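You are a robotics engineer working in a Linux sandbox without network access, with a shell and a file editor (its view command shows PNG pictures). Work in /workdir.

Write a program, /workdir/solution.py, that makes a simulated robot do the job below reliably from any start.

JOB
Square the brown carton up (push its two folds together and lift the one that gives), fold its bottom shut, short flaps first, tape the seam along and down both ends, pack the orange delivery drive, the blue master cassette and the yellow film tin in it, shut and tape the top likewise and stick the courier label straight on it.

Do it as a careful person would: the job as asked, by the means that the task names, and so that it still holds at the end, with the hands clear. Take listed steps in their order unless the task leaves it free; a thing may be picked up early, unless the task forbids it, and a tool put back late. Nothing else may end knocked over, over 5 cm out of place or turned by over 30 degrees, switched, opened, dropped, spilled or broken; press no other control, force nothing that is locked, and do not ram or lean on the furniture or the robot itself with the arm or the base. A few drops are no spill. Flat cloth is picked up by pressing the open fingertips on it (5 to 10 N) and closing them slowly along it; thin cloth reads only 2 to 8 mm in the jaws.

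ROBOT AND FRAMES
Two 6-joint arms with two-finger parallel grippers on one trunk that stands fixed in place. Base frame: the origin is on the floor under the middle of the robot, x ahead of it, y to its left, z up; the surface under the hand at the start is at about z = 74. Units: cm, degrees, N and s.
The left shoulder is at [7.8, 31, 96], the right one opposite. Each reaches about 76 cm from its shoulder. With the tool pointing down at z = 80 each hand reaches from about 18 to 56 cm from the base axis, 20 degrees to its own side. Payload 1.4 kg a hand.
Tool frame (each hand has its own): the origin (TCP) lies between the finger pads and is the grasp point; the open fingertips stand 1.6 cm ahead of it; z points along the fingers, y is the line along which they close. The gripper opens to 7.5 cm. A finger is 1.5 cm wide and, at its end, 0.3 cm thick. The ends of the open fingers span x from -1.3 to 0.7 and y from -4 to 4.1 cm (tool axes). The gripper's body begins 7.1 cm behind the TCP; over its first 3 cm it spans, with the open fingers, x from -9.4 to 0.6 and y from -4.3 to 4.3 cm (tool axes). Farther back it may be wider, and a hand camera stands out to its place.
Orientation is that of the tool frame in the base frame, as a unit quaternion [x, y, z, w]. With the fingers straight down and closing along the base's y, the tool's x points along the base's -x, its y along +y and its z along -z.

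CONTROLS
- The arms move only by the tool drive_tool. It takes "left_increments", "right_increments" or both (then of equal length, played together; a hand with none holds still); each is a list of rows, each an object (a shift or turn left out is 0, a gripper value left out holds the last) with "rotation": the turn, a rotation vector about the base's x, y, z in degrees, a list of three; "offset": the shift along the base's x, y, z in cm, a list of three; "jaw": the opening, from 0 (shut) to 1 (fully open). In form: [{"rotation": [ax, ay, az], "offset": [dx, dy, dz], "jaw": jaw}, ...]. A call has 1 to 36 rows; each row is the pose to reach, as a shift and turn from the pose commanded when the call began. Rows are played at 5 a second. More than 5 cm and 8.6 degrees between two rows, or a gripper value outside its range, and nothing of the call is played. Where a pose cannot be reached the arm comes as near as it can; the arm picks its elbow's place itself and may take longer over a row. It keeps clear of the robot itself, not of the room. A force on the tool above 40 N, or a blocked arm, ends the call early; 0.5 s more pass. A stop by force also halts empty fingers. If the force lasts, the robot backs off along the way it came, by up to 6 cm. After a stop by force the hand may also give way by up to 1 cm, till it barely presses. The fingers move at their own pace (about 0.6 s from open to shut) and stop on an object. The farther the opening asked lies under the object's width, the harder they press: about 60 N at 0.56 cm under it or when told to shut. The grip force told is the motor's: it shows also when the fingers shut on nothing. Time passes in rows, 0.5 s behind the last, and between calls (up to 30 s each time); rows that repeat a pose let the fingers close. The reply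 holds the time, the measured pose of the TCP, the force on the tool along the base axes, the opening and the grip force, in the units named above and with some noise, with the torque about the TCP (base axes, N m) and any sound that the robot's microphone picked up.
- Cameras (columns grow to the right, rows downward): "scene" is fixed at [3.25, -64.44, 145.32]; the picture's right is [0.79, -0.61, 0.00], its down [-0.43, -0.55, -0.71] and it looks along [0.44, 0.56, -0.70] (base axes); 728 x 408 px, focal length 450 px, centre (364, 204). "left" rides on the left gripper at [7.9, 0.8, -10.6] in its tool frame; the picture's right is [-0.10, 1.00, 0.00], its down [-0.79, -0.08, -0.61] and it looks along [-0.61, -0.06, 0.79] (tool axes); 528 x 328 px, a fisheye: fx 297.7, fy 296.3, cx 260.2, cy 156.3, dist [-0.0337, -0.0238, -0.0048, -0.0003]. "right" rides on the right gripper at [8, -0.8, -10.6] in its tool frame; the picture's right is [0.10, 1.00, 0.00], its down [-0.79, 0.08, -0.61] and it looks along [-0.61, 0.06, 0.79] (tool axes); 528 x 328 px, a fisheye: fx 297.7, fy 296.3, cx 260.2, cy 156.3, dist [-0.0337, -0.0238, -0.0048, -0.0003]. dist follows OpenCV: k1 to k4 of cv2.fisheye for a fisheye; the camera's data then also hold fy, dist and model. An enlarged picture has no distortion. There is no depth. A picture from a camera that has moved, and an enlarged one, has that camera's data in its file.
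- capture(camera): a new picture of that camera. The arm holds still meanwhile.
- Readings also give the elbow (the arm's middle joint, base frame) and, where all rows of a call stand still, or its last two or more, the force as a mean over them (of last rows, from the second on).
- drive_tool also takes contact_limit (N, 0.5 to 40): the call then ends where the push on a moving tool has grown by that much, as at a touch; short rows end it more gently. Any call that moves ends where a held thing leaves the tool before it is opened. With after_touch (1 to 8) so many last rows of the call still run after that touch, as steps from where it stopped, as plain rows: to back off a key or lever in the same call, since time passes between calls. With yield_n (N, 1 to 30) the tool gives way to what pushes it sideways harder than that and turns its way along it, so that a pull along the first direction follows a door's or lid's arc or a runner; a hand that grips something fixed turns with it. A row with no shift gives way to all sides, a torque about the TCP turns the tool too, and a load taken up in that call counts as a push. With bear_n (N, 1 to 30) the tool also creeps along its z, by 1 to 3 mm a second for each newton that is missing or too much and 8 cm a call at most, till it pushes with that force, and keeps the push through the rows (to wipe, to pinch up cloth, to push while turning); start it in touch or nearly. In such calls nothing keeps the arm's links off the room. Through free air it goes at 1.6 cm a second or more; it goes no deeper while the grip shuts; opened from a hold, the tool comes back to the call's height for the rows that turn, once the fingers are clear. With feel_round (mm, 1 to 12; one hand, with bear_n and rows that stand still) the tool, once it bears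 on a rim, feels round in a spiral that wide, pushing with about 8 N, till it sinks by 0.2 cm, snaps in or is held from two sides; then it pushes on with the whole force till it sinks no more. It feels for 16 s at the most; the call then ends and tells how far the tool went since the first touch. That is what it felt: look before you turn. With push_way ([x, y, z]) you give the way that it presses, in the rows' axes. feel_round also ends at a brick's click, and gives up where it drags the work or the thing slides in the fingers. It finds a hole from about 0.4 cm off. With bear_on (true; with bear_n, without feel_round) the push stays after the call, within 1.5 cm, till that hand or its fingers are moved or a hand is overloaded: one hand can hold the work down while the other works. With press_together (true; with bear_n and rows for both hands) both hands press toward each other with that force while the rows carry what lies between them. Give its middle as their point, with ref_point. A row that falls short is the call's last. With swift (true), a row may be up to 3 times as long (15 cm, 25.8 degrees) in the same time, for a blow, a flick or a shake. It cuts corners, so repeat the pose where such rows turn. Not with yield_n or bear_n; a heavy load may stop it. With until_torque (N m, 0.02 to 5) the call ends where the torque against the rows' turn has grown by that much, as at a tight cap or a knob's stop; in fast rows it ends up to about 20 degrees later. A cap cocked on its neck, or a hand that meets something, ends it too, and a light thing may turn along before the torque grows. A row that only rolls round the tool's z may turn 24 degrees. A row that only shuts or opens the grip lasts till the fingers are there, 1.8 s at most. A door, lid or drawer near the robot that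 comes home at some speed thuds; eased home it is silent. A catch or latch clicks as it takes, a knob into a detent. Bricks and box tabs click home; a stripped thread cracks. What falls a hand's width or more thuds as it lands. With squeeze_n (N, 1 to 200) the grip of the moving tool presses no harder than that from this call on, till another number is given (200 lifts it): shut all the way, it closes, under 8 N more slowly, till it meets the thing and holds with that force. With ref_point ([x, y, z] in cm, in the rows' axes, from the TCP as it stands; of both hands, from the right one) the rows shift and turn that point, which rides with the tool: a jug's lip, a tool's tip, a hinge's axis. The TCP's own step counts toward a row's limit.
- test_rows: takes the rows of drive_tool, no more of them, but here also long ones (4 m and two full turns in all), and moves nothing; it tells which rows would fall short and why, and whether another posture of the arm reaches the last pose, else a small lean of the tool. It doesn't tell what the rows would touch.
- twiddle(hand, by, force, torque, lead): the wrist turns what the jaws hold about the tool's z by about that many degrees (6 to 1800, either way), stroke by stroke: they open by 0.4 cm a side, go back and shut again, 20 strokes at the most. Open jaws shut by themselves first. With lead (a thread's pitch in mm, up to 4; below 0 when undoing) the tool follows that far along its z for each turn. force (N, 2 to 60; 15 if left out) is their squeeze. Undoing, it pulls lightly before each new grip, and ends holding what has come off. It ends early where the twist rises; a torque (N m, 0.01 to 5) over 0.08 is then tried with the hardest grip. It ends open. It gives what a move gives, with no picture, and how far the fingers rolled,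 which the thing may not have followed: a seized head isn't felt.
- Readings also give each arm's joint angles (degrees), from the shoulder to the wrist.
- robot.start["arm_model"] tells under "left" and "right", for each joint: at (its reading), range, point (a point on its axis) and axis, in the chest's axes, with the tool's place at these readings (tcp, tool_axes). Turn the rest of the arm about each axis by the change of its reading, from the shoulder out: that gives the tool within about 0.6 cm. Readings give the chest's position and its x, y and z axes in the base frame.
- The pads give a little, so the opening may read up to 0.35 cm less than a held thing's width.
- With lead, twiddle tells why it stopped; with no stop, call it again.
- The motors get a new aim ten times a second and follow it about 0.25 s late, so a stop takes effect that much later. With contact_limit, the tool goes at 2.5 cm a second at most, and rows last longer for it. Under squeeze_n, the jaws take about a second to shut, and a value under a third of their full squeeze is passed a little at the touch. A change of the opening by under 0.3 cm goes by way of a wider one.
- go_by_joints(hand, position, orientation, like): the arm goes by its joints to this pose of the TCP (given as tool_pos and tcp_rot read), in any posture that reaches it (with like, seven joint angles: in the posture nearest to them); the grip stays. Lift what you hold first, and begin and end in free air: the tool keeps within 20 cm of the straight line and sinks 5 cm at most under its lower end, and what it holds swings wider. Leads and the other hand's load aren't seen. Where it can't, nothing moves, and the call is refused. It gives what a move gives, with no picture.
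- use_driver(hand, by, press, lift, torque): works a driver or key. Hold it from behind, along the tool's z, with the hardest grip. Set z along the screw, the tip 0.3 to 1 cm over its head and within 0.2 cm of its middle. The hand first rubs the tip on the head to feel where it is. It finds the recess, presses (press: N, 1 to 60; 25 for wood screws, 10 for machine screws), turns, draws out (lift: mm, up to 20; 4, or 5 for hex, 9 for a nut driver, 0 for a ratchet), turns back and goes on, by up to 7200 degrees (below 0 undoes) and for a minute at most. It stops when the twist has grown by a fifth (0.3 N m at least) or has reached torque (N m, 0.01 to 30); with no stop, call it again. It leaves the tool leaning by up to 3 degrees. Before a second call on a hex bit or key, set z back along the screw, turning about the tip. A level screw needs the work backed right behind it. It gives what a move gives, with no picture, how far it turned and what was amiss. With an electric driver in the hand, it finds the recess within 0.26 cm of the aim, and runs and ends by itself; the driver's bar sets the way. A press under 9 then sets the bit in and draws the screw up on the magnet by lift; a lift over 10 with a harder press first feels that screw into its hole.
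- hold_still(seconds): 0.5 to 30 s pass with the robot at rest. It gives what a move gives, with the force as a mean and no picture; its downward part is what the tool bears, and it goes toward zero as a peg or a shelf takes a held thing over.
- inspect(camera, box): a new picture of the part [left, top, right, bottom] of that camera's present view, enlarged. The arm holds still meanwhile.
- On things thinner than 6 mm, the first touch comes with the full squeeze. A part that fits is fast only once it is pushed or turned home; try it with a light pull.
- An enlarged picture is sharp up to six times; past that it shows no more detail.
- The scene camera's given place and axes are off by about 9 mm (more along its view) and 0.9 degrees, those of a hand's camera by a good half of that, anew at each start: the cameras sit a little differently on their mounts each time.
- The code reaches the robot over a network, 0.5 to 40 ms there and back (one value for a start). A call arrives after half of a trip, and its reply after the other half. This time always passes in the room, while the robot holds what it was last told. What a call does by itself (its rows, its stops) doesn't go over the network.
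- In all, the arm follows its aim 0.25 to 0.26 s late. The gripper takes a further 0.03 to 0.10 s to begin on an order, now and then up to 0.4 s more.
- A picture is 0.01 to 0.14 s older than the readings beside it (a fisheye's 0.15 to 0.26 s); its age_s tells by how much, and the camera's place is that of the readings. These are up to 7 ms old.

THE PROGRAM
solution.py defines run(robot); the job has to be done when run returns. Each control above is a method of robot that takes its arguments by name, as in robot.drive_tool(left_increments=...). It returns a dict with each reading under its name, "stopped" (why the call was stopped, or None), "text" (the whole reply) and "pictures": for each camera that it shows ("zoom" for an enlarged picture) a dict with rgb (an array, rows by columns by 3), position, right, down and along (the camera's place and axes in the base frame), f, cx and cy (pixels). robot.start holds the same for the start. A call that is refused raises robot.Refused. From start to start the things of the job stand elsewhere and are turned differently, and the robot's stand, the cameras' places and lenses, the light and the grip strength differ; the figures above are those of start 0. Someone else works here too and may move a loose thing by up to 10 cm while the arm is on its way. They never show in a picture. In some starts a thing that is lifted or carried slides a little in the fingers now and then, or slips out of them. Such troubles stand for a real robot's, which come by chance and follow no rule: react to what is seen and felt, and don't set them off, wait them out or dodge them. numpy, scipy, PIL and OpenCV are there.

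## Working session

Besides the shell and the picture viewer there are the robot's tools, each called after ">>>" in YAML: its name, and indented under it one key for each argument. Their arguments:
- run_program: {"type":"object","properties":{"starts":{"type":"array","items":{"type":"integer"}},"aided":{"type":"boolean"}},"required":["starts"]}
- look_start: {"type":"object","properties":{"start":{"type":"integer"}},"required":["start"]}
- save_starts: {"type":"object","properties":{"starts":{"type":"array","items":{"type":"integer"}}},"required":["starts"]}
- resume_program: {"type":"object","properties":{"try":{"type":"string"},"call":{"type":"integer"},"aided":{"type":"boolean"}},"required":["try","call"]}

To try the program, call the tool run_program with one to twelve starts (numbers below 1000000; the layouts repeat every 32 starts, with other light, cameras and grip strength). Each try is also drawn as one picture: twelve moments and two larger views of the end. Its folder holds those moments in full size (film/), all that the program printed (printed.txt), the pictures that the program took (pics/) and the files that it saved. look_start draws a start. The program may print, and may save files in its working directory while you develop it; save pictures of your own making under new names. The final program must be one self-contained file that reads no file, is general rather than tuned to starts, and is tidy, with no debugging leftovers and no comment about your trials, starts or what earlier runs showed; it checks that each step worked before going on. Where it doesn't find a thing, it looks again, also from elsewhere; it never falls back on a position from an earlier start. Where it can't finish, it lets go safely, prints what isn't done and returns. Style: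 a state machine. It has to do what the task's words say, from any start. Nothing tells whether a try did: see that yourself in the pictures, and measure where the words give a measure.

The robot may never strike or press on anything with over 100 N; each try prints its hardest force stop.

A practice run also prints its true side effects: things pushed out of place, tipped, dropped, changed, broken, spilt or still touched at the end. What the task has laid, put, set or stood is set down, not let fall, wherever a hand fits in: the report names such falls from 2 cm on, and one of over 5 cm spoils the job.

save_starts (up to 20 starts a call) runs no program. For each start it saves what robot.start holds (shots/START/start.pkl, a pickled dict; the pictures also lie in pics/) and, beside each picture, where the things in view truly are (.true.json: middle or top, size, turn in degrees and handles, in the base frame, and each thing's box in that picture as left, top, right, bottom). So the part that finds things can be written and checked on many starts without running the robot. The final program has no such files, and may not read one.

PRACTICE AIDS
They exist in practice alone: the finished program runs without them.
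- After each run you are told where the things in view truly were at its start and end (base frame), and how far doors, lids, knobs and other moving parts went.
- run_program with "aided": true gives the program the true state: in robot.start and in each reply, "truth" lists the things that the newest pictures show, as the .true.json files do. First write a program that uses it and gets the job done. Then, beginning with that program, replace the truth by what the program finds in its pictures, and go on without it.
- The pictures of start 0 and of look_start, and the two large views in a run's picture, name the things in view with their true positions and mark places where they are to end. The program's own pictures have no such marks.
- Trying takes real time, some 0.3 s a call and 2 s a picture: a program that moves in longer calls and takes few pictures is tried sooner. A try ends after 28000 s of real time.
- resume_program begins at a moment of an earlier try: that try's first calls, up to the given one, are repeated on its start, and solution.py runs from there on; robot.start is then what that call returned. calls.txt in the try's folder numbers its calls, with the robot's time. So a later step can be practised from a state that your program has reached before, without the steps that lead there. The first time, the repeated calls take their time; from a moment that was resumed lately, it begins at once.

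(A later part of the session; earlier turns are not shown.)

```bash
cd /workdir && sed -n 296,675p src/f_job.py
```

```text
            return np.maximum([item.radius + spare - needed.distance(points),
                               item.radius + spare + 1 - neighbours.distance(points),
                               item.radius + spare - 2 - self.eyes.bare_table(points),
                               self.pilot.reach("left", points) - 46 + spare,
                               29 + spare - points[..., 0]], 0).sum(0)

        for tries in range(6):
            if faults(item.frame.p, 0.0) == 0:
                return
            begin = item.frame.p
            grid = slab(range(22, 75), range(-20, 48), [TABLE])
            goal = grid[np.argmin(30 * faults(grid, 1.5) + np.linalg.norm(grid - begin, axis=1) - 1.05 * grid[:, 1])]
            if np.linalg.norm(goal - begin) < 2.0 + tries:
                return
            self.drag(item, self.slide_way(item, goal, grid[::2]))
            self.eyes.locate(item, ["left"])
        raise Trouble(f"the {item.name} could not be slid within reach")

    def slide_way(self, item, goal, turns):
        """A way over the table with one turn, clear of the feeder and, as far as can be, of the other things."""
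        begin, shares = item.frame.p, np.linspace(0, 1, 12)[:, None, None]
        hard, soft = Solids(self.feeder.parts()), self.pilot.solids(item)
        costs = 0
        for end in (begin, goal):
            points = end + shares * (turns - end) + 0.5 * Z
            short = [weight * np.maximum(item.radius + 1 - room, 0) ** 2 for weight, room in
                     ((3, hard.distance(points)), (1, soft.distance(points)), (1, self.eyes.bare_table(points) + 2),
                      (1, points[..., 0] - 30 + item.radius))]
            costs = costs + np.linalg.norm(turns - end, axis=1) * (1 + np.sum(short, 0).mean(0))
        return [begin, turns[np.argmin(costs)], goal]

    def drawing(self, thing, hand, points):
        """Steps that press a fingertip on a thing at the first point and draw it through the others."""
        pilot = self.pilot

        def plan(pitch, roll, yaw):
            def at(point, force=NOTHING):
                lean = np.interp(pilot.reach(hand, point), (25, 45, 56, 62), (8, 22, 25, 35)) + pitch
                return {hand: finger(hand, point, lean, 0, force, pilot.outward(hand, point) + yaw, roll)}

            pulls = [at(b, 3 * unit(b - a + 1e-6) - 5 * Z) for a, b in zip(points, points[1:])]
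            return [at(points[0] + 3.5 * Z), at(points[0], -5 * Z), *pulls, at(points[-1]), at(points[-1] + 4 * Z)]

        return pilot.steps(plan, pilot.solids(thing), pitch=(0, -8, 5, -16), roll=(0, -25, 25), yaw=(0, 20, -20))

    def drag(self, item, way):
        """Draw a thing over the table with a fingertip on its middle, or, from far off, between the fingers."""
        arms, pilot = self.arms, self.pilot
        way = np.vstack([np.linspace(a, b, 8)[:-1] for a, b in zip(way, way[1:])] + way[-1:])
        hand = "right" if pilot.reach("left", way[0]) > max(pilot.reach("right", way[0]), 62) else "left"
        pinch = pilot.reach(hand, way[0]) > 63
        if pinch or hand == "right":
            way = way[:np.argmax(pilot.reach("left", way) < 58) + 1]

        def plan():
            points = way + np.outer(np.linspace(1, 0, len(way)), item.frame.p - way[0])

            def pinching(pitch, share):
                outward = pilot.outward(hand, points[0])
                yaw = outward + share * wrap(item.values[2] - outward, 180) * (not item.round)
                grip = 1.6 * Z + (3.8 - item.length / 2) * spoke(yaw)
                return [{hand: finger(hand, point + grip, pitch, yaw=yaw)} for point in (points[0] + 4 * Z, *points, points[-1] + 5 * Z)]

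            if pinch:
                return pilot.steps(pinching, pilot.solids(item), pitch=(42, 46, 50, 53), share=(1.0, 0.7))
            return self.drawing(item, hand, points + (item.height - 0.1) * Z)

        pilot.park(OTHER[hand])
        _, touch, *pulls, away = self.come_to(item, hand, plan, OPENING * pinch)
        if np.linalg.norm(item.frame.p - way[0]) > 3:
            return
        arms.move(touch, speed=5)
        arms.move(jaws={hand: 0})
        arms.move(*pulls, speed=5 if pinch else 9)
        arms.move(jaws={hand: OPENING * pinch})
        arms.move(away)
        item.values[:2] = way[-1, :2]

    def lay_out(self):
        """Slide the flat carton to where both its folds are free."""
        carton = self.carton
        others, outline = self.pilot.solids(carton), slab(np.linspace(-11.5, 11.5, 9), np.linspace(-23, 10, 12), [1])
        for _ in range(4):
            self.eyes.locate(carton)
            begin = carton.frame @ Pose(R=turn(Z, -90))
            if carton.values[3] > carton.AJAR:
                return self.widen if carton.lying else self.spread_flaps
            if (begin.gap(self.flat_place) < (1.8, 7)).all():
                return self.square_up

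            def frames(aside):
                return [begin.shifted(aside).toward(self.flat_place, share) for share in np.linspace(0, 1, 6)]

            def room(aside):
                return min(2.0, *(others.distance(frame @ outline).min() for frame in frames(aside))) - 0.05 * np.abs(aside).sum()

            way = [begin] + frames(max(slab((0, -3), (1, 4, 7), [0]), key=room))
            over, *steps = together(*(self.drawing(carton, hand, [frame @ vec(0, 11 * side - 6.5, 0.8) for frame in way])
                                      for hand, side in SIDE.items()))
            self.pilot.go(over, dict.fromkeys(HANDS, 0))
            self.arms.move(*steps, speed=8)
            carton.values[:3] = *self.flat_place.p[:2], heading(self.flat_place.R[:, 1])
        raise Trouble("the flat carton did not slide to its place")

    # ---- squaring the carton up

    @staticmethod
    def popping(anchor, span=33.0):
        """Steps that slide the fingertips against the flat carton's folds, lift the right one and push ever harder.

        The walls give only to a push right on the creases, whose heights the slanted fingers take from the table.
        """
        def step(angle, length, push, up=0.0, slid=0.0, tilt=50):
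            along = turn(X, -angle) @ -Y
            return {"left": finger("left", (0, -slid, 0.2 + up), 10, tilt, 0.9 * push * along[1] * Y - (2.5 + 0.15 * push) * (up == 0) * Z),
                    "right": finger("right", length * along + (0.4 + up) * Z, 10, 30, -push * along - 3 * (angle + up == 0) * Z)}

        def arc(corners, pushes):
            folds = [20 * X + 13 * spoke(corner) for corner in corners]
            return [step(heading(fold), np.linalg.norm(fold) + span - 33, push) for fold, push in zip(folds, pushes)]

        phases = ([step(0, 36.8, 0, up, tilt=-5) for up in (4, 0)], [step(0, 36.8, push, slid=3.2, tilt=-5) for push in (1, 5)],
                  [step(angle, span, 8) for angle in (0, 2, 7, 12)], [step(12, span, push) for push in range(11, 25, 3)],
                  arc((45, 60, 75, 88, 106), (5, 5, 5.5, 6, 6)), arc((75, 55, 42), (2, 1, 0)) + [step(14, 34, 0, 3)])
        return [within(anchor, *phase) for phase in phases]

    @staticmethod
    def widening(anchor, corner):
        """Steps that come down beside the partly opened carton and push its raised fold on past square; and steps that let go."""
        def step(angle, push=0.0, gap=0.0, up=0.0):
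            c, s, _ = spoke(angle)
            force = min(push / s, 9) * Y
            return {"left": finger("left", (0, gap, 0.1 + up), 10, max(angle - 55, -5), -0.9 * force - 4 * (up == 0) * Z),
                    "right": finger("right", (0, -21 - 13 * c - gap, max(13 * s - 2.6, 0.8) + up), 10, 7 - angle / 6, force)}

        return (within(anchor, step(corner, 0, 3, 6), step(corner, 0, 2.5), step(corner),
                       *(step(angle, 4.5) for angle in np.linspace(corner, 106, 5))),
                within(anchor, step(70, 1), step(52), step(45, 0, 2.5, 6)))

    def pop(self, anchor):
        """Push the folds together and lift the right one, till the creases give."""
        arms = self.arms

        def span():
            return np.linalg.norm(arms.tip("left") - arms.tip("right"))

        def from_here():
            if not 30.0 < span() < 34.5:
                raise Trouble("the flat carton is not between the fingertips")
            return self.popping(Pose((*arms.tip("left")[:2], TABLE), anchor.R), span())[2:]

        (over, down), close, *_ = self.popping(anchor)
        self.pilot.go(over, {"left": 0, "right": next(self.gaps)})
        arms.move(down, speed=6)
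        arms.move(*close, speed=3)
        arms.move(from_here()[0][0])
        lift, harder, arc, back = from_here()
        arms.move(*lift[:2], speed=0.6)
        arms.move(*lift[2:], speed=3)
        for step in harder:
            before = span()
            arms.move(step, speed=4, dwell=2)
            if span() < min(before - 0.7, 31.5):
                arms.move(*arc, speed=6, dwell=2)
                arms.move(*back, speed=6)
                return
        arms.move(*lift[::-1], over, speed=6)
        raise Trouble("the folds did not give")

    def square_up(self):
        self.pop(self.carton.frame @ Pose(11.6 * X, turn(Z, -90)))
        self.check_opened(Carton.AJAR)
        return self.stand_up if self.carton.values[3] > 44 else self.widen

    def widen(self):
        """Take the raised fold on past square, so that the carton springs back no more than it has to."""
        (over, *arc), back = self.widening(self.carton.frame @ Pose(11 * X, turn(Z, -90)), self.carton.values[3])
        self.pilot.go(over, dict.fromkeys(HANDS, 0))
        self.arms.move(*arc, speed=5, dwell=2)
        self.arms.move(*back, speed=6)
        self.check_opened(38)
        return self.stand_up

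    def check_opened(self, least):
        self.carton.values[3] = Carton.SLANTED
        self.eyes.locate(self.carton)
        if self.carton.values[3] < least:
            raise Trouble("the carton did not open")

    @staticmethod
    def clasping(frame, corner=48.0, stagger=4.4):
        """Steps that push the lying, slanted carton square by its short bottom flaps and clasp it with staggered fingertips."""
        def step(angle, gap=0.0, push=0.0, tilt=-3):
            c, s, _ = spoke(angle)
            up, out = vec(0, -c, s), vec(0, s, c)
            left = vec(-7.5, 10, 0.35) + (9.9 - stagger) * up + (0.55 + gap) * out
            edge = vec(-8.2, -10, 0.35) + 12.7 * up - 0.35 * out
            right = edge - (0, gap + (1.1 if tilt < 20 else 0.2), 2.8)
            force = push / s * unit(left - (edge if tilt < 20 else right))
            return {"left": finger("left", left, 30, 35 + 0.62 * (angle - 48), -force - push * max(c, 0) * Z),
                    "right": finger("right", right, 30, tilt, force)}

        return [within(frame, step(corner, 3.5)),
                within(frame, step(corner), *(step(angle, 0, 4) for angle in np.linspace(corner, 98, 5)), step(96, 0, 4.2, 65))]

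    def stand_up(self):
        """Lift the carton by its short bottom flaps, so that it swings bottom up, and crease them to hold it square."""
        carton, arms = self.carton, self.arms
        frame = carton.frame @ Pose(R=turn(Z, -90))
        stagger = np.interp(carton.values[3], (40, 56), (5.2, 3.0))  # more of it would skew the carton the other way
        near, clasp = self.clasping(frame, carton.values[3], stagger)
        self.pilot.go(near[0], dict.fromkeys(HANDS, 0))
        arms.move(*clasp, speed=4)
        begin = Pose((arms.tip("left") + arms.tip("right")) / 2, frame.R)
        first = begin.inv() @ arms.tip("left")
        last = np.linalg.norm(first) * unit(vec(-0.44 * stagger, 10, 0))
        end = level(*self.flat_place.p[:2], 0, 21.2)

        def holding(left, pitch, tilt=65, push=4.2, press=0.0):
            return {hand: finger(hand, side * left, pitch, tilt, -side * push * unit(left) - press * Z) for hand, side in SIDE.items()}

        high = end.shifted(vec(-3.5, 0, 1.8))
        lift = [within(begin.toward(high, share), holding(np.linalg.norm(first) * unit(first + (last - first) * share ** 2),
                                                          30 - 15 * share))[0] for share in (0, 0.3, 0.6, 0.85, 1)]
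        arms.move(*lift, speed=6, dwell=3)
        crease = within(end, holding(last, 15))
        for inward, lower, tilt, push, press in ((0, 0.8, 62, 8, 0), (1.2, 1.2, 57, 9, 0), (2.2, 2.5, 49, 7, 3),
                                                 (3.0, 3.3, 41, 4, 5), (3.5, 4.8, 33, 1, 5)):
            crease += within(end.shifted(-lower * Z), holding(last - inward * Y, 15, tilt, push, press))
        arms.move(*crease, speed=4)
        arms.move(*within(end, holding(last + 5 * Y, 15, 30, 0)), speed=6)
        fallen, carton.values = carton.values, vec(*end.p[:2], 97, 95)
        carton.lying, carton.short = False, carton.CREASED
        try:
            self.eyes.locate(carton)
        except Trouble:
            carton.lying, carton.short, carton.values = True, 0, fallen
            raise
        return self.true_up

    def true_up(self):
        """See to it that the carton stands nearly square, and where both hands reach its ends."""
        carton = self.carton
        for _ in range(3):
            self.swing(level(*self.flat_place.p[:2], 92), (5.0, 14.0))
            if carton.values[3] < 112:
                return self.short_flaps
            self.push_corners()
            self.eyes.locate(carton)
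        raise Trouble("the carton does not stand square")

    def push_corners(self):
        """Push the skewed carton's sharp corners together, each between open fingertips, till far past square."""
        carton = self.carton
        x, y, yaw, corner = carton.values
        diagonal = turn(Z, yaw) @ (carton.LENGTH * X + carton.WIDTH * spoke(180 - corner))
        begin = level(x, y, wrap(heading(diagonal) - 90, 180), carton.waist + 2)
        end, half = level(*self.flat_place.p[:2], 28, carton.waist + 2), np.linalg.norm(diagonal) / 2

        def plan(hand, pitch, tilt, roll):
            return [{hand: frame @ finger(hand, SIDE[hand] * out * Y, pitch, tilt, -SIDE[hand] * push * Y, roll=roll)}
                    for frame, out, push in ((begin, half + 4, 0), (begin, half - 0.5, 1), (end, 7.8, 5), (end, 13, 0), (end, 16, 0))]

        beside, *steps = self.pilot.pair(plan, self.pilot.solids(carton), 3.4, pitch=(15, 25, 35), tilt=(55, 45, 35), roll=(90, -90))
        self.pilot.go(beside, dict.fromkeys(HANDS, 3.4))
        self.arms.move(*steps, speed=5)
        carton.values[:] = *end.p[:2], 97, 100

    # ---- flaps

    def facing(self, yaw, height=0.0):
        """The standing carton's frame, by whichever end heads nearer to `yaw`."""
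        x, y, own = self.carton.values[:3]
        return level(x, y, yaw + wrap(own - yaw, 180), height)

    def fold(self, steps, stops, speed, slack=3.5):
        """Fold a flap with each hand. At the stops the fingertips must have kept up, or they go back the way they came."""
        arms = self.arms
        self.pilot.go(steps[0], dict.fromkeys(HANDS, 0))
        for first, last in zip((0, *stops), stops):
            arms.move(*steps[first + 1:last + 1], speed=speed)
            if arms.lag() > slack:
                arms.move(*({hand: pose.shifted(NOTHING) for hand, pose in step.items()} for step in steps[last::-1]), speed=speed)
                raise Trouble("a flap did not fold")

    def spread_flaps(self):
        """Ease the long flaps apart, since the short ones catch on a long flap that leans in."""
        carton = self.carton
        if carton.long:
            return self.long_flaps
        self.swing(level(*self.flat_place.p[:2], 80), (15.0, 35.0))
        frame = self.facing(80, carton.lid + 4.9)

        def plan(pitch, tilt):
            return [{hand: finger(hand, frame @ (side * y * Y + z * Z), pitch, tilt, side * push * frame.R[:, 1]) for hand, side in SIDE.items()}
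                    for y, z, push in ((4, 4, 0), (4, 0, 0), (5.8, 0, 0), (7.3, 0, 3), (5.8, 0, 0), (4.5, 0, 0), (4.5, 4, 0))]

        over, *steps = self.pilot.steps(plan, self.pilot.solids(carton), pitch=(15, 25, 35), tilt=(30, 22, 38))
        self.pilot.go(over, dict.fromkeys(HANDS, 0))
        self.arms.move(*steps, speed=6)
        self.eyes.locate(carton)
        return self.short_flaps if carton.floored else self.true_up

    def short_flaps(self):
        """Bend the short flaps far in, so that they spring back level; one hand folds while the other steadies the carton."""
        carton = self.carton
        frame = self.facing(90, carton.waist + carton.SHORT_HINGE) @ Pose(R=turn(Z, -90))
        stagger = np.interp(carton.values[3], (60, 85, 95, 120), (-2.4, 0, 0, 2.4))  # staggered fingertips push the carton square

        def plan(hand, pitch, tilt):
            def on(angle, push=0.0, gap=0.0, lower=0.0):
                c, s, _ = spoke(angle)
                normal = vec(0, c, s)
                aside = SIDE[hand] * stagger * np.interp(angle, (45, 85), (1, 0)) * X
                reach = np.interp(angle, (0, 34, 51), (4.4, 4.7, 5.6)) - lower
                at = vec(-1.2, 10.17 - reach * s, reach * c) + (0.4 + gap) * normal - aside
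                tilts = (tilt if carton.floored else tilt + 20, tilt, 18, 7)
                return either(hand, at, pitch, np.interp(angle, (0, 28, 90, 155), tilts), push * (aside / 10 - normal))

            fold = [on(angle, min(0.25 * angle, 5.5)) for angle in np.linspace(0, 120, 8)]
            bend, wait, gap = [on(138, 5.5), on(156, 6), on(156, 6), on(138, 4), on(120, 2.5)], [on(120, 4)] * 5, 3 + abs(stagger) / 2
            if hand == "left":
                steps = [on(0, 0, gap), *fold[:6], *fold[5:6] * 8, *fold[6:], *bend, *wait]
            else:
                on_wall = [on(0, push, off, 5.4) for push, off in ((0, gap), (0, 0), (3, 0), (3, 0), (3, 0), (1.5, 0), (0, 0), (0, 2))]
                steps = [*on_wall, on(0, 0, 2), *fold, *wait, *bend]
            return within(frame, *steps, on(95), on(75), on(75, 0, 9))

        steps = self.pilot.pair(plan, self.pilot.solids(carton), tilt=(40, 30, 20), pitch=(16, 20))
        self.fold(steps, (4, 12, 18, 23), 6)
        self.arms.move(*steps[24:], speed=6)
        carton.short = 88
        self.eyes.locate(carton)
        return self.long_flaps

    def carry(self, *way):
        """Take the standing carton between two fingertips, one on each long side, and their middle through the frames."""
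        def plan(hand, pitch, tilt):
            def at(frame, push=4.0, gap=0.0):
                return within(frame, either(hand, (7.1 + gap) * Y, pitch, tilt, -push * Y))[0]

            return [at(way[0], 0, 3), at(way[0], 0), *map(at, way), at(way[-1], 0), at(way[-1], 0, 3.5)]

        for tilts in ((60, 55, 50), (44, 38, 32)):  # the steeper the fingers, the less they hold
            beside, *steps = self.pilot.pair(plan, self.pilot.solids(self.carton), pitch=(15, 25, 35, 45, 55), tilt=tilts)
            if min(map(self.pilot.margin, steps)) > -0.3:
                break
        self.pilot.go(beside, dict.fromkeys(HANDS, 0))
        self.arms.move(*steps, speed=5)

    def swing(self, place, tolerance=(2.0, 6.0)):
        """Slide the standing carton round to a place."""
        carton = self.carton
        for _ in range(4):
            begin = self.facing(heading(place.R[:, 0]))
            if (begin.gap(place) < tolerance).all():
                return
            if carton.long:
                self.carry(*(begin.toward(place, share).shifted(3.8 * Z) for share in (0, 0.5, 1)))
            else:
                self.tow(begin, place)
            carton.values[:3] = *place.p[:2], heading(place.R[:, 0])
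            self.eyes.locate(carton)
            tolerance = 1.25 * np.array(tolerance)
        raise Trouble("the carton did not slide to its place")

    def tow(self, begin, place):
        """Pinch an open long flap and draw the carton by it."""
        arms, least = self.arms, wrap(heading(place.R[:, 0]) - heading(begin.R[:, 0]))

        def plan(hand, side, back, lean, pitch, angle):
            hold = Pose((0, side * 6.67, self.carton.lid + 4.4), turn(Z, back) @ turn(Y, -lean) @ DOWN)
            way = [Pose(begin.toward(place, share).p, turn(Z, share * angle) @ begin.R) @ hold for share in np.linspace(0, 1, 7)]
            first, last = (Pose(pose.p + 5 * Z, turn(spoke(self.pilot.outward(hand, pose.p) - 90), pitch) @ pose.R)
                           for pose in (way[0], way[-1]))
            return [{hand: pose} for pose in (first, *way, last)]

        steps = self.pilot.steps(plan, self.pilot.solids(self.carton), hand=("right", "left"), side=(1, -1), back=(0, 180),
                                 lean=(0, 15, -15, 30, -30), pitch=(10, 25), angle=(least, least - math.copysign(180, least)))
        (hand,) = steps[0]
```

```bash
cd /workdir && cat src/e_eyes.py src/b_things.py
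```

```text
# ---------------------------------------------------------------- finding things

def finger_parts(opening):
    """The fingers as the hand's camera sees them, in the tool frame."""
    sections = ((1.6, 0.3, 0.17, -0.7), (0.9, 0.5, 0.28, -1.4), (-2, 0.6, 0.8, -3.2), (-5, 0.65, 2.05, -5.1), (-6.3, 0.65, 2.25, -6.1))
    rings = np.array([[(front, thick, z), (back, 0, z), (front, 0.4 * thick, z)] for z, front, thick, back in sections]) + opening / 2 * Y
    return [np.vstack(some) * (1, side, 1) for side in (1, -1) for some in (rings[:3], rings[2:])]


class Eyes:
    """Takes pictures and finds the things in them."""

    # How far off things may be: an arm's joints, its seat's shift and tilt, and its camera's turn; the scene camera's pose.
    FIXES = {**dict.fromkeys(HANDS, (0.5, 0.8, 0.5, 3, 2, 3, 1.2, 0.6, 0.6, 0.4, 1.2, 0.4, 0.4, 0.4)),
             "scene": (0.7, 0.7, 0.7, 0.5, 0.5, 0.5)}
    CELL = 0.5
    MAP = np.stack(np.meshgrid(np.arange(16, 100, CELL), np.arange(-80, 65, CELL), TABLE, indexing="ij"), -1)[:, :, 0]

    def __init__(self, arms, pilot):
        self.arms, self.pilot = arms, pilot
        self.mount = {}  # each camera's pose, a hand's in its tool frame
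        self.fixes = {camera: np.zeros(len(spread)) for camera, spread in self.FIXES.items()}
        self.front = self.side = None  # x of the table's front edge, and y of its right one
        self.worktop = self.bare = None  # on the map: where the job's things may lie, and the distance to other things

    # ---- pictures

    def view(self, camera, picture):
        """A picture just taken, with the camera where the calibration puts it and the robot's own parts marked."""
        arms, view = self.arms, View.of(picture, (0.2, 0.2) if camera == "scene" else (0.15, 0.35))
        view.camera = camera
        if camera in HANDS:
            fingers = finger_parts(max(arms.width(camera), 0))
            view.pose = self.mount.get(camera) or arms.read_pose(camera).inv() @ view.pose
            view.seen[int(view.project(vec(0.6, 0, -5.8))[1]):] = 0
            sighting = Sighting(view, {"dark": range(4)})
            if camera not in self.mount:
                sighting.spread = np.repeat((0.35, 0.2), 3)
                refine([sighting], lambda _: fingers, vec(0), np.eye(1), (25, 18, 14, 10, 7, 5, 4, 3))
            view.seen &= 1 - cv2.dilate(sighting.silhouette(fingers, range(4), sighting.shift)[0], np.ones((11, 11), np.uint8))
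            view.pose, view.angles = sighting.camera(sighting.shift), arms.joints(camera) - arms.model[camera].bias
        self.mount.setdefault(camera, view.pose)
        self.place(view)
        for hand in set(HANDS) - {camera}:
            centres, radii = self.pilot.balls(hand, arms.joints(hand), arms.width(hand), laden=False)
            links = np.vstack([np.linspace(end, centres[-1], 9) for end in (arms.model[hand].points[0], centres[-4])])
            view.hide(np.vstack([centres, links]), np.r_[radii + 1.8, [5.0] * len(links)])
        return view

    def place(self, view):
        """Set a view's pose by the calibration; returns how it shifts and turns with each of its camera's fixes."""
        fixes, mount = self.fixes[view.camera], self.mount[view.camera]
        if view.camera not in HANDS:
            view.pose = Pose(mount.p + fixes[:3], from_rotvec(fixes[3:]) @ mount.R)
            return np.eye(6)
        model = self.arms.model[view.camera]
        model.bias = fixes[:6].copy()
        model.seat = placing(model.points[0], model.points[0] + fixes[6:9], from_rotvec([*fixes[9:11], 0]))
        tool, points, axes = model.chain(view.angles + model.bias)
        view.pose = tool @ Pose(R=from_rotvec(fixes[11:])) @ mount
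        points, axes = np.vstack([points, points[[0, 0]], [tool.p] * 3]), np.vstack([axes, X, Y, tool.R.T])
        return np.insert(np.hstack([np.radians(np.cross(axes, view.pose.p - points)), axes]), 6, np.eye(3, 6), 0).T

    def look(self, cameras):
        self.arms.rest()
        return [self.view(camera, self.arms.robot.capture(camera=camera)["pictures"][camera]) for camera in cameras]

    def lookout(self, targets, radius, aside=0, lean=10):
        """Take the hands to where their cameras see the targets past the open fingers, and take their pictures."""
        pilot, step, distance = self.pilot, {}, 22 + 0.9 * radius

        def plan(hand, yaw, pitch, share):
            sight = vec(8.0, 0, -10.6) + share * distance * turn(Y, -np.clip(20 + radius, 25, 34)) @ Z
            axes = turn(Z, pilot.outward(hand, targets[hand]) - SIDE[hand] * yaw) @ turn(Y, -pitch) @ DOWN
            return [{**step, hand: placing(sight, targets[hand], axes)}]

        for hand in targets:
            (step,) = pilot.steps(plan, pilot.solids(), OPENING, hand=[hand], share=(1.0, 0.85, 1.2, 1.45),
                                  yaw=sorted(range(-60, max(aside, 60) + 1, 15), key=lambda yaw: abs(yaw - aside)),
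                                  pitch=sorted(range(-20, 41, 10), key=lambda pitch: abs(pitch - lean)))
        pilot.go(step, dict.fromkeys(targets, OPENING))
        return self.look(targets)

    def mosaic(self, views, colour, height):
        """On the map, from -1 to 1, how well the views agree on a colour at a height over the table."""
        grid, votes, weights = self.MAP + height * Z, 0.0, 0.0
        for view in views:
            sharpness = (view.focal[0] / np.linalg.norm(grid - view.pose.p, axis=-1) / view.doubt[0]) ** 2
            votes = votes + sharpness * view.sample(grid, view.colour(colour))
            weights = weights + sharpness * view.sample(grid, view.seen.astype(np.float32))
        return votes / (weights + 3.0)

    # ---- finding one thing

    def search(self, thing, views, allowed, rest):
        """The values, with x and y where the map allows, at which a thing's patches match the views best from above."""
        parts = thing.parts([0, 0, 0, *rest])
        count = int((np.linalg.norm(np.vstack(parts)[:, :2], axis=1).max() + 3) / self.CELL)
        steps = np.arange(-count, count + 1) * self.CELL
        grid = slab(steps, steps, [0]).reshape(len(steps), len(steps), 3)
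        layers, taken = [], np.False_
        for colour, chosen in reversed(thing.patches.items()):
            columns = Solids([np.vstack([parts[k] * (1, 1, 0) + z * Z for z in (-99, 99)]) for k in chosen])
            distance = columns.distance(grid)
            inside, ring = distance < 0, (distance > 1) & (distance < 3) & (colour != "pale")
            template = (inside & ~taken) / (inside & ~taken).sum() - 0.5 * ring / max(ring.sum(), 1)
            layers.append((self.mosaic(views, colour, parts[chosen[0]][:, 2].max() - TABLE), template))
            taken = inside | taken
        best = (-math.inf, None)
        for yaw in thing.YAWS:
            spin = cv2.getRotationMatrix2D((count, count), yaw, 1)
            scores = sum(cv2.filter2D(votes, -1, cv2.warpAffine(template, spin, template.shape), borderType=cv2.BORDER_CONSTANT)
                         for votes, template in layers) + 9 * allowed
            if scores.max() > best[0]:
                best = (scores.max(), vec(*self.MAP.reshape(-1, 3)[scores.argmax(), :2], yaw, *rest))
        return best[1]

    @staticmethod
    def sightings(thing, views, values, spare=3.0, detail=10):
        middle, radius = thing.bounds(values)
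        cuts = [view.facing(middle, radius + spare, int(detail * min(radius + spare, 20))) for view in views]
        return [Sighting(cut, thing.patches) for cut in cuts if cut.seen.mean() > 0.25]

    def fit(self, thing, views, guess):
        """The share of a thing's outline that agrees with the views near a guess, and its values there."""
        size, rough = len(guess), self.sightings(thing, views, guess, 6.0, 3)
        guess = climb(lambda tried: sum(sighting.cover(parts, sighting.shift) for parts in [thing.parts(tried)] for sighting in rough),
                      np.array(guess, float), np.diag((0.4, 0.4, 2.5, 2.5)[:size]))
        sightings = self.sightings(thing, views, guess)
        ties = np.diag(1 / vec(3, 3, 15, 10)[:size])
        return refine(sightings, thing.parts, guess, ties, (10, 7, 5, 4, 3))[::-1] if sightings else (0.0, guess)

    def seek(self, thing, views, allowed):
        """Fits at the places where the searches for a thing, in each of its guises and variants, end."""
        return [self.fit(guise, views, self.search(guise, views, allowed, rest)) for guise in thing.guises for rest in thing.variants()]

    def measure(self, thing, views):
        """Bring a thing's values up to date from the views, searching near it if need be; tells if they show it."""
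        fits = [self.fit(thing, views, thing.values)]
        if fits[0][0] < 0.75:
            fits += self.seek(thing, views, np.linalg.norm(self.MAP - thing.frame.p, axis=-1) < 14)
        share, values = max(fits, key=lambda fit: fit[0])
        if share > 0.4:
            thing.values = values
        return share > 0.4

    def locate(self, thing, hands=HANDS):
        """Look at a thing, from other sides and over the whole table if need be; returns the views that show it."""
        for aside, lean, wider in ((0, 10, 0), (35, 0, 8), (-35, 20, 8), (0, 0, 4), (20, 25, 0)):
            if wider == 4:
                _, thing.values = max(self.seek(thing, self.look_round(), self.worktop), key=lambda fit: fit[0])
            middle, radius = thing.bounds()
            views = self.lookout(dict.fromkeys(hands, middle), radius + wider, aside, lean)
            if len(hands) > 1 or wider:
                views += self.look(["scene"])
            if self.measure(thing, views) and np.linalg.norm(thing.bounds()[0] - middle) < 4 + wider:
                return views
        raise Trouble(f"the {thing.name} was not found")

    @staticmethod
    def find_label(views, frame):
        """How well the colourless label stands out from the carton near a frame, from -1 to 1, and its yaw in the frame."""
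        grid = sheet(12, 8)
        template = np.clip(4 * (np.abs(grid) - (5, 2.8, 1)).max(-1), -1, 1)
        colours = [(2 * ramp(view.strength, 0.2, 0.4) - 1) * view.seen for view in views]

        def match(values):
            points = frame @ Pose((*values[:2], 0), turn(Z, values[2])) @ grid
            return np.mean([template * view.sample(points, colour) for view, colour in zip(views, colours)])

        values = climb(match, np.zeros(3), np.diag((0.15, 0.15, 0.7)))
        return match(values), values[2]

    @staticmethod
    def tape_contrast(views, frame, xs):
        """For places along a frame's x axis, the step in colour at both edges of the tape; NaN where it is hidden."""
        ys, best, middle = np.arange(-50, 51) / 10, np.full(len(xs), np.nan), np.arange(35, 66)
        grid = frame @ slab(np.add.outer(xs, (-0.3, 0, 0.3)).ravel(), ys, [0]).reshape(-1, len(ys), 3)
        for view in views:
            logs = cv2.blur(np.log(view.sample(grid, view.smooth) + 4), (7, 3))[1::3]
            steps = [logs[:, middle + 18 * side] - logs[:, middle + 30 * side] for side in (1, -1)]
            contrast = np.sqrt(np.maximum((steps[0] * steps[1]).sum(-1), 0))
            shows = view.sample(grid, view.seen)[1::3, 15:-15].all(1) & (unit(frame.inv() @ view.pose.p)[2] > 0.2)
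            best = np.fmax(best, np.where(shows, contrast[:, contrast[shows].sum(0).argmax()], np.nan))
        return best

    # ---- the first look round

    def look_round(self):
        return (self.lookout({"left": vec(54, 30, TABLE), "right": vec(52, -42, TABLE)}, 24, lean=5) + self.look(["scene"]) +
                self.lookout({"left": vec(60, 12, TABLE), "right": vec(56, -8, TABLE)}, 28, lean=10))

    def calibrate(self, carton, views):
        """Find the flat carton and the errors of the arms and cameras together; returns the share of outline that agrees."""
        for first in (True, False):
            parts, (middle, _) = carton.parts(), carton.bounds()
            sightings, levers, ties = [], [], [np.diag(1 / np.concatenate([(9, 9, 30), *self.FIXES.values()]))]
            for view in views:
                lever = np.hstack([np.zeros((6, 3))] + [self.place(view) if camera == view.camera else np.zeros((6, len(fixes)))
                                                        for camera, fixes in self.fixes.items()])
                if view.camera in HANDS:  # the fingertips lie near where they are read
                    to_tool = view.pose.R @ self.mount[view.camera].inv().p
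                    ties.append((lever[:3] + np.cross(np.radians(lever[3:]), to_tool, axis=0)) / 1.2)
                whole = Sighting(view, carton.patches)
                shift = climb(lambda tried: whole.cover(parts, tried), np.zeros(6), np.eye(6)[3:]) if first else np.zeros(6)
                sighting = Sighting(view.facing(view.pose @ (whole.camera(shift).inv() @ middle), 24, 220), carton.patches)
                sighting.shift, sighting.spread = shift, sighting.spread * (1.0 if first else 0.4)
                sightings.append(sighting)
                levers.append(lever)
            values, share = refine(sightings, lambda tried: carton.parts([*tried[:3], carton.FLAT]),
                                   np.r_[carton.values[:3], -np.concatenate(list(self.fixes.values()))], np.vstack(ties),
                                   (25, 18, 14, 10, 7, 5) if first else (10, 7, 5, 4, 3), levers)
            carton.values[:3] = values[:3]
            for fixes, change in zip(self.fixes.values(), np.split(values[3:], (14, 28))):
                fixes += change
        return share

    def survey(self, carton, others):
        """Find the carton and calibrate on it; then map the table and find the other things roughly."""
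        arms = self.arms
        views = [] if self.mount else [self.view(camera, picture) for camera, picture in arms.robot.start["pictures"].items()]
        views += self.look_round()
        carton.values = self.search(carton, views, self.MAP[..., 0] < 66, [carton.FLAT])
        close = []
        for aside, lean in ((0, 5), (45, -10), (40, 30), (-40, 30), (-45, -5)):
            close += self.lookout(dict.fromkeys(HANDS, carton.bounds()[0]), 16, aside, lean)
        if self.calibrate(carton, close + [view for view in views if view.camera == "scene"]) < 0.55:
            self.fixes = {camera: 0 * fixes for camera, fixes in self.fixes.items()}
            raise Trouble("the flat carton was not found")
        views += close
        for view in views:
            self.place(view)
        arms.aim = {hand: arms.pose(hand) for hand in HANDS}
        pale, (x, y, _) = self.mosaic(views, "pale", 0), np.moveaxis(self.MAP, -1, 0)
        share = (pale > 0.2).mean(1)[x[:, 0] < 48]
        self.front = x[np.argmax(share[2:] - share[:-2]) + 1, 0]
        share = pale[np.abs(x[:, 0] - self.front - 20) < 20].mean(0)[y[0] < -35]
        rise = share[3:] - share[:-3]
        self.side = y[0, np.argmax(rise > 0.7 * rise.max()) + 2]
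        self.worktop = (x > self.front) & (x < self.front + 48) & (y > self.side - 5) & (y < 40)
        for thing in others:
            thing.values = self.search(thing, views, self.worktop, [])
        known = (self.pilot.solids().distance(self.MAP + 0.5 * Z) < 5) & self.worktop
        bare = cv2.medianBlur(((pale > -0.3) & (x > self.front) | known).astype(np.uint8), 9)
        self.bare = cv2.distanceTransform(bare, cv2.DIST_L2, 5) * self.CELL

    def bare_table(self, points):
        """How far points are from the table's edges and from what lies on it besides the job's things."""
        cells = np.clip(np.round((points - self.MAP[0, 0])[..., :2] / self.CELL).astype(int), 0, np.subtract(self.bare.shape, 1))
        return self.bare[cells[..., 0], cells[..., 1]]
# ---------------------------------------------------------------- things

CORNERS = np.array(list(itertools.product((-1.0, 1.0), repeat=3)))


def block(centre, *halves):
    """Corners of a block, from its centre and three half edges."""
    return centre + CORNERS @ np.array(halves, float)


def slab(xs, ys, zs):
    return np.array(list(itertools.product(xs, ys, zs)), float)


def sheet(length, width):
    """A grid of points on a rectangle round the origin."""
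    steps = np.linspace(-0.5, 0.5, 60)
    return slab(length * steps, width * steps, [0]).reshape(60, 60, 3)


def drum(x, y, radius, zs):
    return np.array([vec(x, y, z) + radius * spoke(angle) for z in zs for angle in range(0, 360, 15)])


class Thing:
    """A thing on the table, made of convex parts. Its values are x, y, yaw and whatever else shapes it.

    `patches` tells which parts show which colour; a later patch covers an earlier one.
    """

    YAWS = range(0, 180, 6)

    def __init__(self, name, parts, patches):
        self.name, self.own_parts, self.patches, self.values = name, parts, patches, None
        self.guises = [self]  # what it may look like

    @property
    def frame(self):
        return level(*self.values[:3])

    def parts(self, values=None):
        frame = self.frame if values is None else level(*values)
        return [frame @ part for part in self.own_parts]

    def variants(self):
        """What the values after x, y and yaw may be."""
        return [self.values[3:]]

    def bounds(self, values=None):
        """The middle and the radius of a ball round the thing."""
        corners = np.vstack(self.parts(values))
        middle = (corners.min(0) + corners.max(0)) / 2
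        return middle, np.linalg.norm(corners - middle, axis=1).max()


class Item(Thing):
    """A thing to pack. It lies in the carton `place` cm from the middle and `layer` cm over the floor."""

    def __init__(self, name, colour, size, sticker, place, layer=0.0):
        self.length, self.width, self.height = size
        self.colour, self.place, self.layer, self.round = colour, place, layer, self.length == self.width
        self.radius = self.width / 2 if self.round else math.hypot(self.length, self.width) / 2
        body = drum(0, 0, self.radius, (0, self.height)) if self.round else block(self.height / 2 * Z, *np.diag(size) / 2)
        super().__init__(name, [body, block(self.height * Z, *np.diag([*sticker, 0.05]) / 2)], {colour: [0], "pale": [1]})

    def tumbled(self):
        """From now on it may lie with its sticker down."""
        self.guises = [self, Thing(self.name, self.own_parts, {self.colour: [0]})]


class Gun(Thing):
    """The tape gun, lying on its side: the origin is under the middle of the roll and the handle points along -x."""

    YAWS = range(-180, 180, 6)
    ROLLER, GRIP, MIDDLE, WEIGHT = vec(10.7, -5.85, 2.9), vec(-9.7, -2.55, 2.9), vec(-1.9, -0.85, 2.9), 4.7
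    SLIDING_HOLD = Pose(GRIP, turn(Y, -30) @ DOWN)
    TAPING_HOLD = Pose(GRIP, turn(Y, -30) @ turn(Z, 180) @ DOWN)

    def __init__(self):
        roll, hub, roller = drum(0, 0, 5.15, (0.5, 5.3)), drum(0, 0, 3.65, (5.3, 5.5)), drum(*self.ROLLER[:2], 1.25, (0.4, 5.4))
        handle = slab((-18.75, -6.7), (-3.55, -1.55), (1.3, 4.5))
        super().__init__("tape gun", [roll, hub, handle, roller], {"orange": [0], "red": [2, 1]})


class Feeder(Thing):
    """The label feeder: the origin is under the middle of the label, which juts out along -x."""

    YAWS = range(-66, 67, 6)

    def __init__(self):
        body, label = slab((-1.9, 9.2), (-5.7, 5.7), (0, 7.3)), slab((-5, 3.6), (-2.8, 2.8), (7.4, 7.5))
        super().__init__("label feeder", [body, label, slab((-5, 0), (-2.8, 2.8), (0, 7.4))], {"dark": [0], "pale": [1]})


class Carton(Thing):
    """The carton. Its values are x, y, the heading of the long walls and the angle between neighbouring walls.

    `lying`, it rests on a long wall, whose middle x and y give. Standing, it rests on open flaps or (`floored`) on
    its shut bottom; `short` and `long` then tell how far the upper flaps are folded, from 0 (open) to 90 (shut).
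    """

    LENGTH, WIDTH, CARD, FLAP, SHORT_HINGE, LONG_HINGE = 20.0, 13.0, 0.35, 6.65, 4.45, 4.8
    FLAT, AJAR, SLANTED = 2.0, 14.0, 48.0  # between the walls: as it comes, once the creases have given, and sprung back from square
    CREASED, SPRUNG = 28.0, 45.0  # the short flaps once they hold the carton square, and the long ones when let go

    def __init__(self):
        super().__init__("carton", [], {"card": range(9)})
        self.lying, self.floored, self.taped, self.short, self.long = True, False, False, 0, 0

    @property
    def waist(self):
        """Height of the standing walls' middle over the table."""
        return self.LONG_HINGE + (0.3 if self.floored else self.FLAP)

    @property
    def lid(self):
        """Height of the shut long flaps over the table."""
        return self.waist + self.LONG_HINGE + self.CARD / 2

    def variants(self):
        return [[self.FLAT], [self.SLANTED / 2], [self.SLANTED]] if self.lying else super().variants()

    def parts(self, values=None):
        x, y, yaw, corner = self.values if values is None else values
        across = spoke(180 - corner)
        short, long = across * self.WIDTH / 2, X * self.LENGTH / 2
        frame = (level(x, y, yaw, self.CARD) @ Pose(R=turn(X, 90)) @ Pose(short) if self.lying
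                 else level(x, y, yaw, self.waist))
        walls = ((long, short, np.cross(across, Z), self.SHORT_HINGE, self.short), (short, long, Y, self.LONG_HINGE, self.long))
        skin = self.CARD * max(across[1], 0.3)
        plates = [block(NOTHING, long + skin * X, short + skin * across, Z * self.LONG_HINGE)]
        for (middle, half, normal, hinge, upper), side in itertools.product(walls, (1, -1)):
            out = side * normal
            centre = side * middle + out * self.CARD / 2
            for end, angle in ((Z, upper), (-Z, 90 * self.floored)):
                c, s, _ = spoke(angle)
                leaf = (c * end - s * out) * self.FLAP / 2
                plates.append(block(centre + end * hinge + leaf, half - 0.3 * unit(half), leaf,
                                    (c * out + s * end) * self.CARD / 2))
        return list(frame @ np.array(plates))


class Solids:
    """Convex parts to keep away from."""

    def __init__(self, parts):
        planes = [np.unique(ConvexHull(part).equations.round(3), axis=0) for part in parts] or [[(0, 0, 0, 99.0)]]
        self.firsts = np.cumsum([0] + [len(some) for some in planes[:-1]])
        self.planes = np.vstack(planes)

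    def distance(self, points):
        return np.maximum.reduceat(points @ self.planes[:, :3].T + self.planes[:, 3], self.firsts, axis=-1).min(-1)
```

```bash
cd /workdir && sed -n 268,312p src/f_job.py && cat src/c_pilot.py
```

```text
            return [step for item in self.items for step in self.lowering(item, level(*spot[:2], yaw))]

        def squaring(spot):
            return [step for phase in self.popping(Pose(spot + 11.6 * Y)) + self.clasping(Pose(spot)) for step in phase[:7]]

        choice, _ = pilot.choose(taping, spot=spots(np.clip(front + 10, 44, 48), -3, drum(0, 0, 14.5, [3])), yaw=(-28, -33, -23))
        self.tape_place = level(*choice["spot"][:2], choice["yaw"])
        choice, _ = pilot.choose(packing, spot=spots(np.clip(front + 9, 38, 47), max(3, front - 26), drum(0, 0, 13, [3])), yaw=(60, 50, 70))
        self.pack_place = level(*choice["spot"][:2], choice["yaw"])
        x, y = self.tape_place.p[:2]
        outline = slab(range(-12, 15, 2), range(-26, 13, 2), [3])
        self.flat_place = Pose(pilot.choose(squaring, fixed, spot=spots(x, y + 2, outline))[0]["spot"])
        return self.clear

    def clear(self):
        """Slide the things to pack out of the carton's way, to where the left hand reaches them well."""
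        needed = [self.flat_place @ slab((-12, 12), (-24, 11), (0, 9)), self.flat_place @ slab((-2, 10), (10, 23), (0, 9)),
                  self.tape_place @ drum(0, 0, 14.5, (0, 9)), self.pack_place @ drum(0, 0, 13, (0, 9))]
        for item in sorted(self.items, key=lambda item: self.pilot.reach("left", item.frame.p)):
            self.make_handy(item, needed)
        return self.lay_out

    def make_handy(self, item, needed):
        neighbours = Solids(self.feeder.parts() + [other.parts()[0] for other in self.unpacked if other is not item])
        needed = Solids(needed)

        def faults(points, spare):
            points = points + Z
            return np.maximum([item.radius + spare - needed.distance(points),
                               item.radius + spare + 1 - neighbours.distance(points),
                               item.radius + spare - 2 - self.eyes.bare_table(points),
                               self.pilot.reach("left", points) - 46 + spare,
                               29 + spare - points[..., 0]], 0).sum(0)

        for tries in range(6):
            if faults(item.frame.p, 0.0) == 0:
                return
            begin = item.frame.p
            grid = slab(range(22, 75), range(-20, 48), [TABLE])
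            goal = grid[np.argmin(30 * faults(grid, 1.5) + np.linalg.norm(grid - begin, axis=1) - 1.05 * grid[:, 1])]
            if np.linalg.norm(goal - begin) < 2.0 + tries:
                return
            self.drag(item, self.slide_way(item, goal, grid[::2]))
            self.eyes.locate(item, ["left"])
        raise Trouble(f"the {item.name} could not be slid within reach")
# ---------------------------------------------------------------- finding poses and ways that keep clear

class Pilot:
    """Rates poses by the room that they leave, picks among plans, and takes the hands through free air."""

    AMPLE = 1.5
    ELBOW = 38.0  # with the elbow bent less than this, the force reading is wild
    # Balls that fill a hand, in the tool frame: x, y, z, radius, and the share of the opening that adds to y.
    HAND = np.array([(x, side * y, z, radius, side * share)
                     for x, y, z, radius, share in ((-0.3, 0.1, 1.1, 0.6, 0.5), (-1.0, 0.2, -1.2, 1.2, 0.5),
                                                    (-2.0, 0.4, -4.2, 1.8, 0.5), (-4.6, 0.4, -3.2, 1.4, 0.5),
                                                    (-8.0, 0.5, -5.6, 1.6, 0.5), (-1.0, 2.8, -8.7, 1.8, 0),
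                                                    (-7.8, 2.8, -8.7, 1.8, 0))
                     for side in (1, -1)]
                    + [(-4.4, 0, -12.5, 3.5, 0), (3.5, 0, -12.2, 1.2, 0), (8.7, 0, -11.6, 2.5, 0)])
    FINGERS = 6  # so many of the balls are the fingers' ends

    def __init__(self, arms, things):
        self.arms, self.things = arms, things
        self.cargo = {hand: np.empty((0, 4)) for hand in HANDS}  # balls round what a hand carries

    def solids(self, *spared):
        return Solids([part for thing in self.things if thing not in spared and thing.values is not None
                       for part in thing.parts()])

    def balls(self, hand, joints, opening, laden=True):
        """Centres and radii of balls round a hand, its cargo, upper arm, wrist and forearm."""
        pose, points, axes = self.arms.model[hand].chain(joints)
        own = np.vstack([self.HAND[:, :4] + np.outer(self.HAND[:, 4], (0, opening, 0, 0))] + [self.cargo[hand]] * laden)
        elbow = points[2] + 6 * unit(np.cross(points[3] - points[2], axes[2]))
        wrist = points[4] + np.outer((-3.5, 2.0), SIDE[hand] * axes[4])
        centres = np.vstack([pose @ own[:, :3], np.linspace(points[1], points[2], 5)[2:], wrist, np.linspace(points[3], elbow, 4)])
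        return centres, np.r_[own[:, 3], 4.5, 4.5, 6.0, 4.0, 4.5, 6.0, 4.0, 4.0, 5.0]

    def busy(self, hand):
        return self.arms.aim[hand].force.any() or len(self.cargo[hand]) > 0

    def margin(self, step, avoid=None, opening=0.0, beside=None):
        """The least room in cm at a step, to joint limits (at five degrees a cm), the robot, the table and solids.

        `beside` holds the balls of hands that stay where they are.
        """
        rooms, shapes = [], dict(beside or {})
        for hand, pose in step.items():
            model = self.arms.model[hand]
            joints = model.posture(pose)
            centres, radii = self.balls(hand, joints, opening)
            short = np.linalg.norm(centres[:2].mean(0) - pose @ self.HAND[:2, :3].mean(0))
            rooms.append((centres[:, 2] - radii)[self.FINGERS:len(self.HAND)].min() - TABLE + 1.0)
            if avoid:
                rooms.append((avoid.distance(centres) - radii).min())
            ordered = self.arms.strained(hand, joints, pose)
            if pose.force.any():
                centres = self.balls(hand, ordered, opening)[0]
            shapes[hand] = (centres, radii)
            trunk = np.linalg.norm(np.maximum(centres[:, ::2] - (14.2, 84.5), 0), axis=1)
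            shoulder = np.linalg.norm(np.maximum(centres - model.points[0], (-99, -99, 4)) - 4 * Z, axis=1) - 5
            pole = np.linalg.norm(centres[:, :2] - (-1.5, 0), axis=1) + 1.5
            rooms += [(np.min([trunk, shoulder, pole], 0) - radii).min() - 1.5,
                      min(model.room(joints) - 3, model.room(ordered) - 3, min(joints[2], ordered[2]) - self.ELBOW) / 5 - short]
        if len(shapes) == 2:
            rooms.append(self.apart(*shapes.values()))
        return min(rooms)

    @staticmethod
    def apart(first, second):
        distances = np.linalg.norm(first[0][:, None] - second[0], axis=-1)
        return (distances - 1.2 * (first[1][:, None] + second[1])).min()

    def choose(self, plan, avoid=None, opening=0.0, **ranges):
        """The values, early in their ranges, with which plan(**values) gives steps with ample room; and that room."""
        best = (-math.inf, None, None)
        beside = {hand: self.balls(hand, self.arms.joints(hand), self.arms.width(hand)) for hand in HANDS if self.busy(hand)}
        for ranks in sorted(itertools.product(*(range(len(values)) for values in ranges.values())), key=sum):
            cost, room = 0.08 * sum(ranks), self.AMPLE
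            if room - cost <= best[0]:
                break
            choice = {name: values[rank] for (name, values), rank in zip(ranges.items(), ranks)}
            for step in plan(**choice):
                room = min(room, self.margin(step, avoid, opening, beside))
                if room - cost <= best[0]:
                    break
            else:
                best = (room - cost, choice, room)
        return best[1:]

    def steps(self, plan, *rooms, **ranges):
        """The steps of the plan with the values that choose() picks."""
        return plan(**self.choose(plan, *rooms, **ranges)[0])

    def pair(self, plan, *rooms, **ranges):
        """Steps for both hands together, each with the values that suit it."""
        return together(*(self.steps(plan, *rooms, hand=[hand], **ranges) for hand in HANDS))

    def way(self, hand, places, goal, opening):
        """Poses from a hand's place to the goal that keep clear of the things and the other arm; and the room lacking."""
        arms, model, other = self.arms, self.arms.model[hand], OTHER[hand]
        begin, avoid = places[hand].shifted(NOTHING), self.solids()
        beside = self.balls(other, arms.model[other].solve(places[other])[0], arms.width(other))

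        def room(pose):
            return self.margin({hand: pose}, avoid, opening, {other: beside})

        def ladder(pose):
            rungs = np.array([model.solve(pose.shifted(3 * k * Z), 6.0 if k else 3.0)[0] for k in range(10)])
            rungs[1:, 2] = np.maximum(rungs[1:, 2], self.ELBOW + 8)
            return rungs

        ends = [(pose.p, room(pose) - 0.3) for pose in (begin, goal)]
        ups, downs, rise = ladder(begin), ladder(goal), round((goal.p[2] - begin.p[2]) / 3)
        routes = []
        for up, down in {(0, 0), (1, 1), (3, 0), (0, 3), *((k + max(rise, 0), k + max(-rise, 0)) for k in (0, 1, 2, 4, 6))}:
            first, last = ups[:up + 1], downs[:down + 1][::-1]
            for shoulder, elbow in ((0, 0), (-15, 0), (-25, 22)):
                middle = (first[-1] + last[0]) / 2 + (0, shoulder, elbow, 0, 0, 0)
                routes.append(np.vstack([first, middle, last]))
        best = (math.inf, None, None)
        for knots in sorted(routes, key=lambda knots: np.abs(np.diff(knots, axis=0)).max(1).sum()):
            legs = np.abs(np.diff(knots, axis=0)).max(1)
            cost, poses = 0.01 * legs.sum(), []
            for joints in np.vstack([np.linspace(a, b, int(leg / 5) + 2)[1:] for a, b, leg in zip(knots, knots[1:], legs)]):
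                if cost >= best[0]:
                    break
                poses.append(model.chain(joints)[0])
                wanted = min(2.0, *(least + 0.3 * np.linalg.norm(poses[-1].p - end) for end, least in ends))
                cost += max(0.0, wanted - room(poses[-1])) ** 2
            if cost < best[0]:
                best = (cost, poses[:-1] + [goal], cost - 0.01 * legs.sum())
        return best[1], best[2] + max(0.0, -self.apart(self.balls(hand, downs[0], opening), beside)) ** 2

    def go(self, step, jaws=None, speed=22.0):
        """Take the hands to a step through free air, one after the other; an idle hand makes way if it has to."""
        arms, jaws = self.arms, jaws or {}
        for hand in step:
            arms.anchor(hand)
        orders = [list(order) for order in itertools.permutations(step.items())]
        orders += [[(other, self.parked(other)), *order] for order in orders for other in [OTHER[order[0][0]]]
                   if not self.busy(other)]
        best = (math.inf, None)
        for order in orders:
            places, legs, lack = dict(arms.aim), [], 0.0
            for hand, goal in order:
                if hand in jaws or (places[hand].gap(goal) > (0.1, 0.5)).any():
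                    poses, lacking = self.way(hand, places, goal, max(arms.width(hand), jaws.get(hand, 0)))
                    places[hand], lack = goal, lack + lacking
                    legs.append((hand, poses))
            best = min(best, (lack, legs), key=lambda option: option[0])
            if lack < 0.5:
                break
        for hand, poses in best[1]:
            arms.move(*({hand: pose} for pose in poses), speed=speed, spin=41, jaws={hand: jaws[hand]} if hand in jaws else {})

    @staticmethod
    def parked(hand):
        return finger(hand, (34, 36 * SIDE[hand], 95), 15)

    def park(self, *hands):
        self.go({hand: self.parked(hand) for hand in hands or HANDS})

    def outward(self, hand, point):
        """The heading from a hand's shoulder to a point."""
        return heading(point - self.arms.model[hand].points[0])

    def reach(self, hand, points):
        """The level distance from a hand's shoulder to points."""
        return np.linalg.norm((points - self.arms.model[hand].points[0])[..., :2], axis=-1)
```

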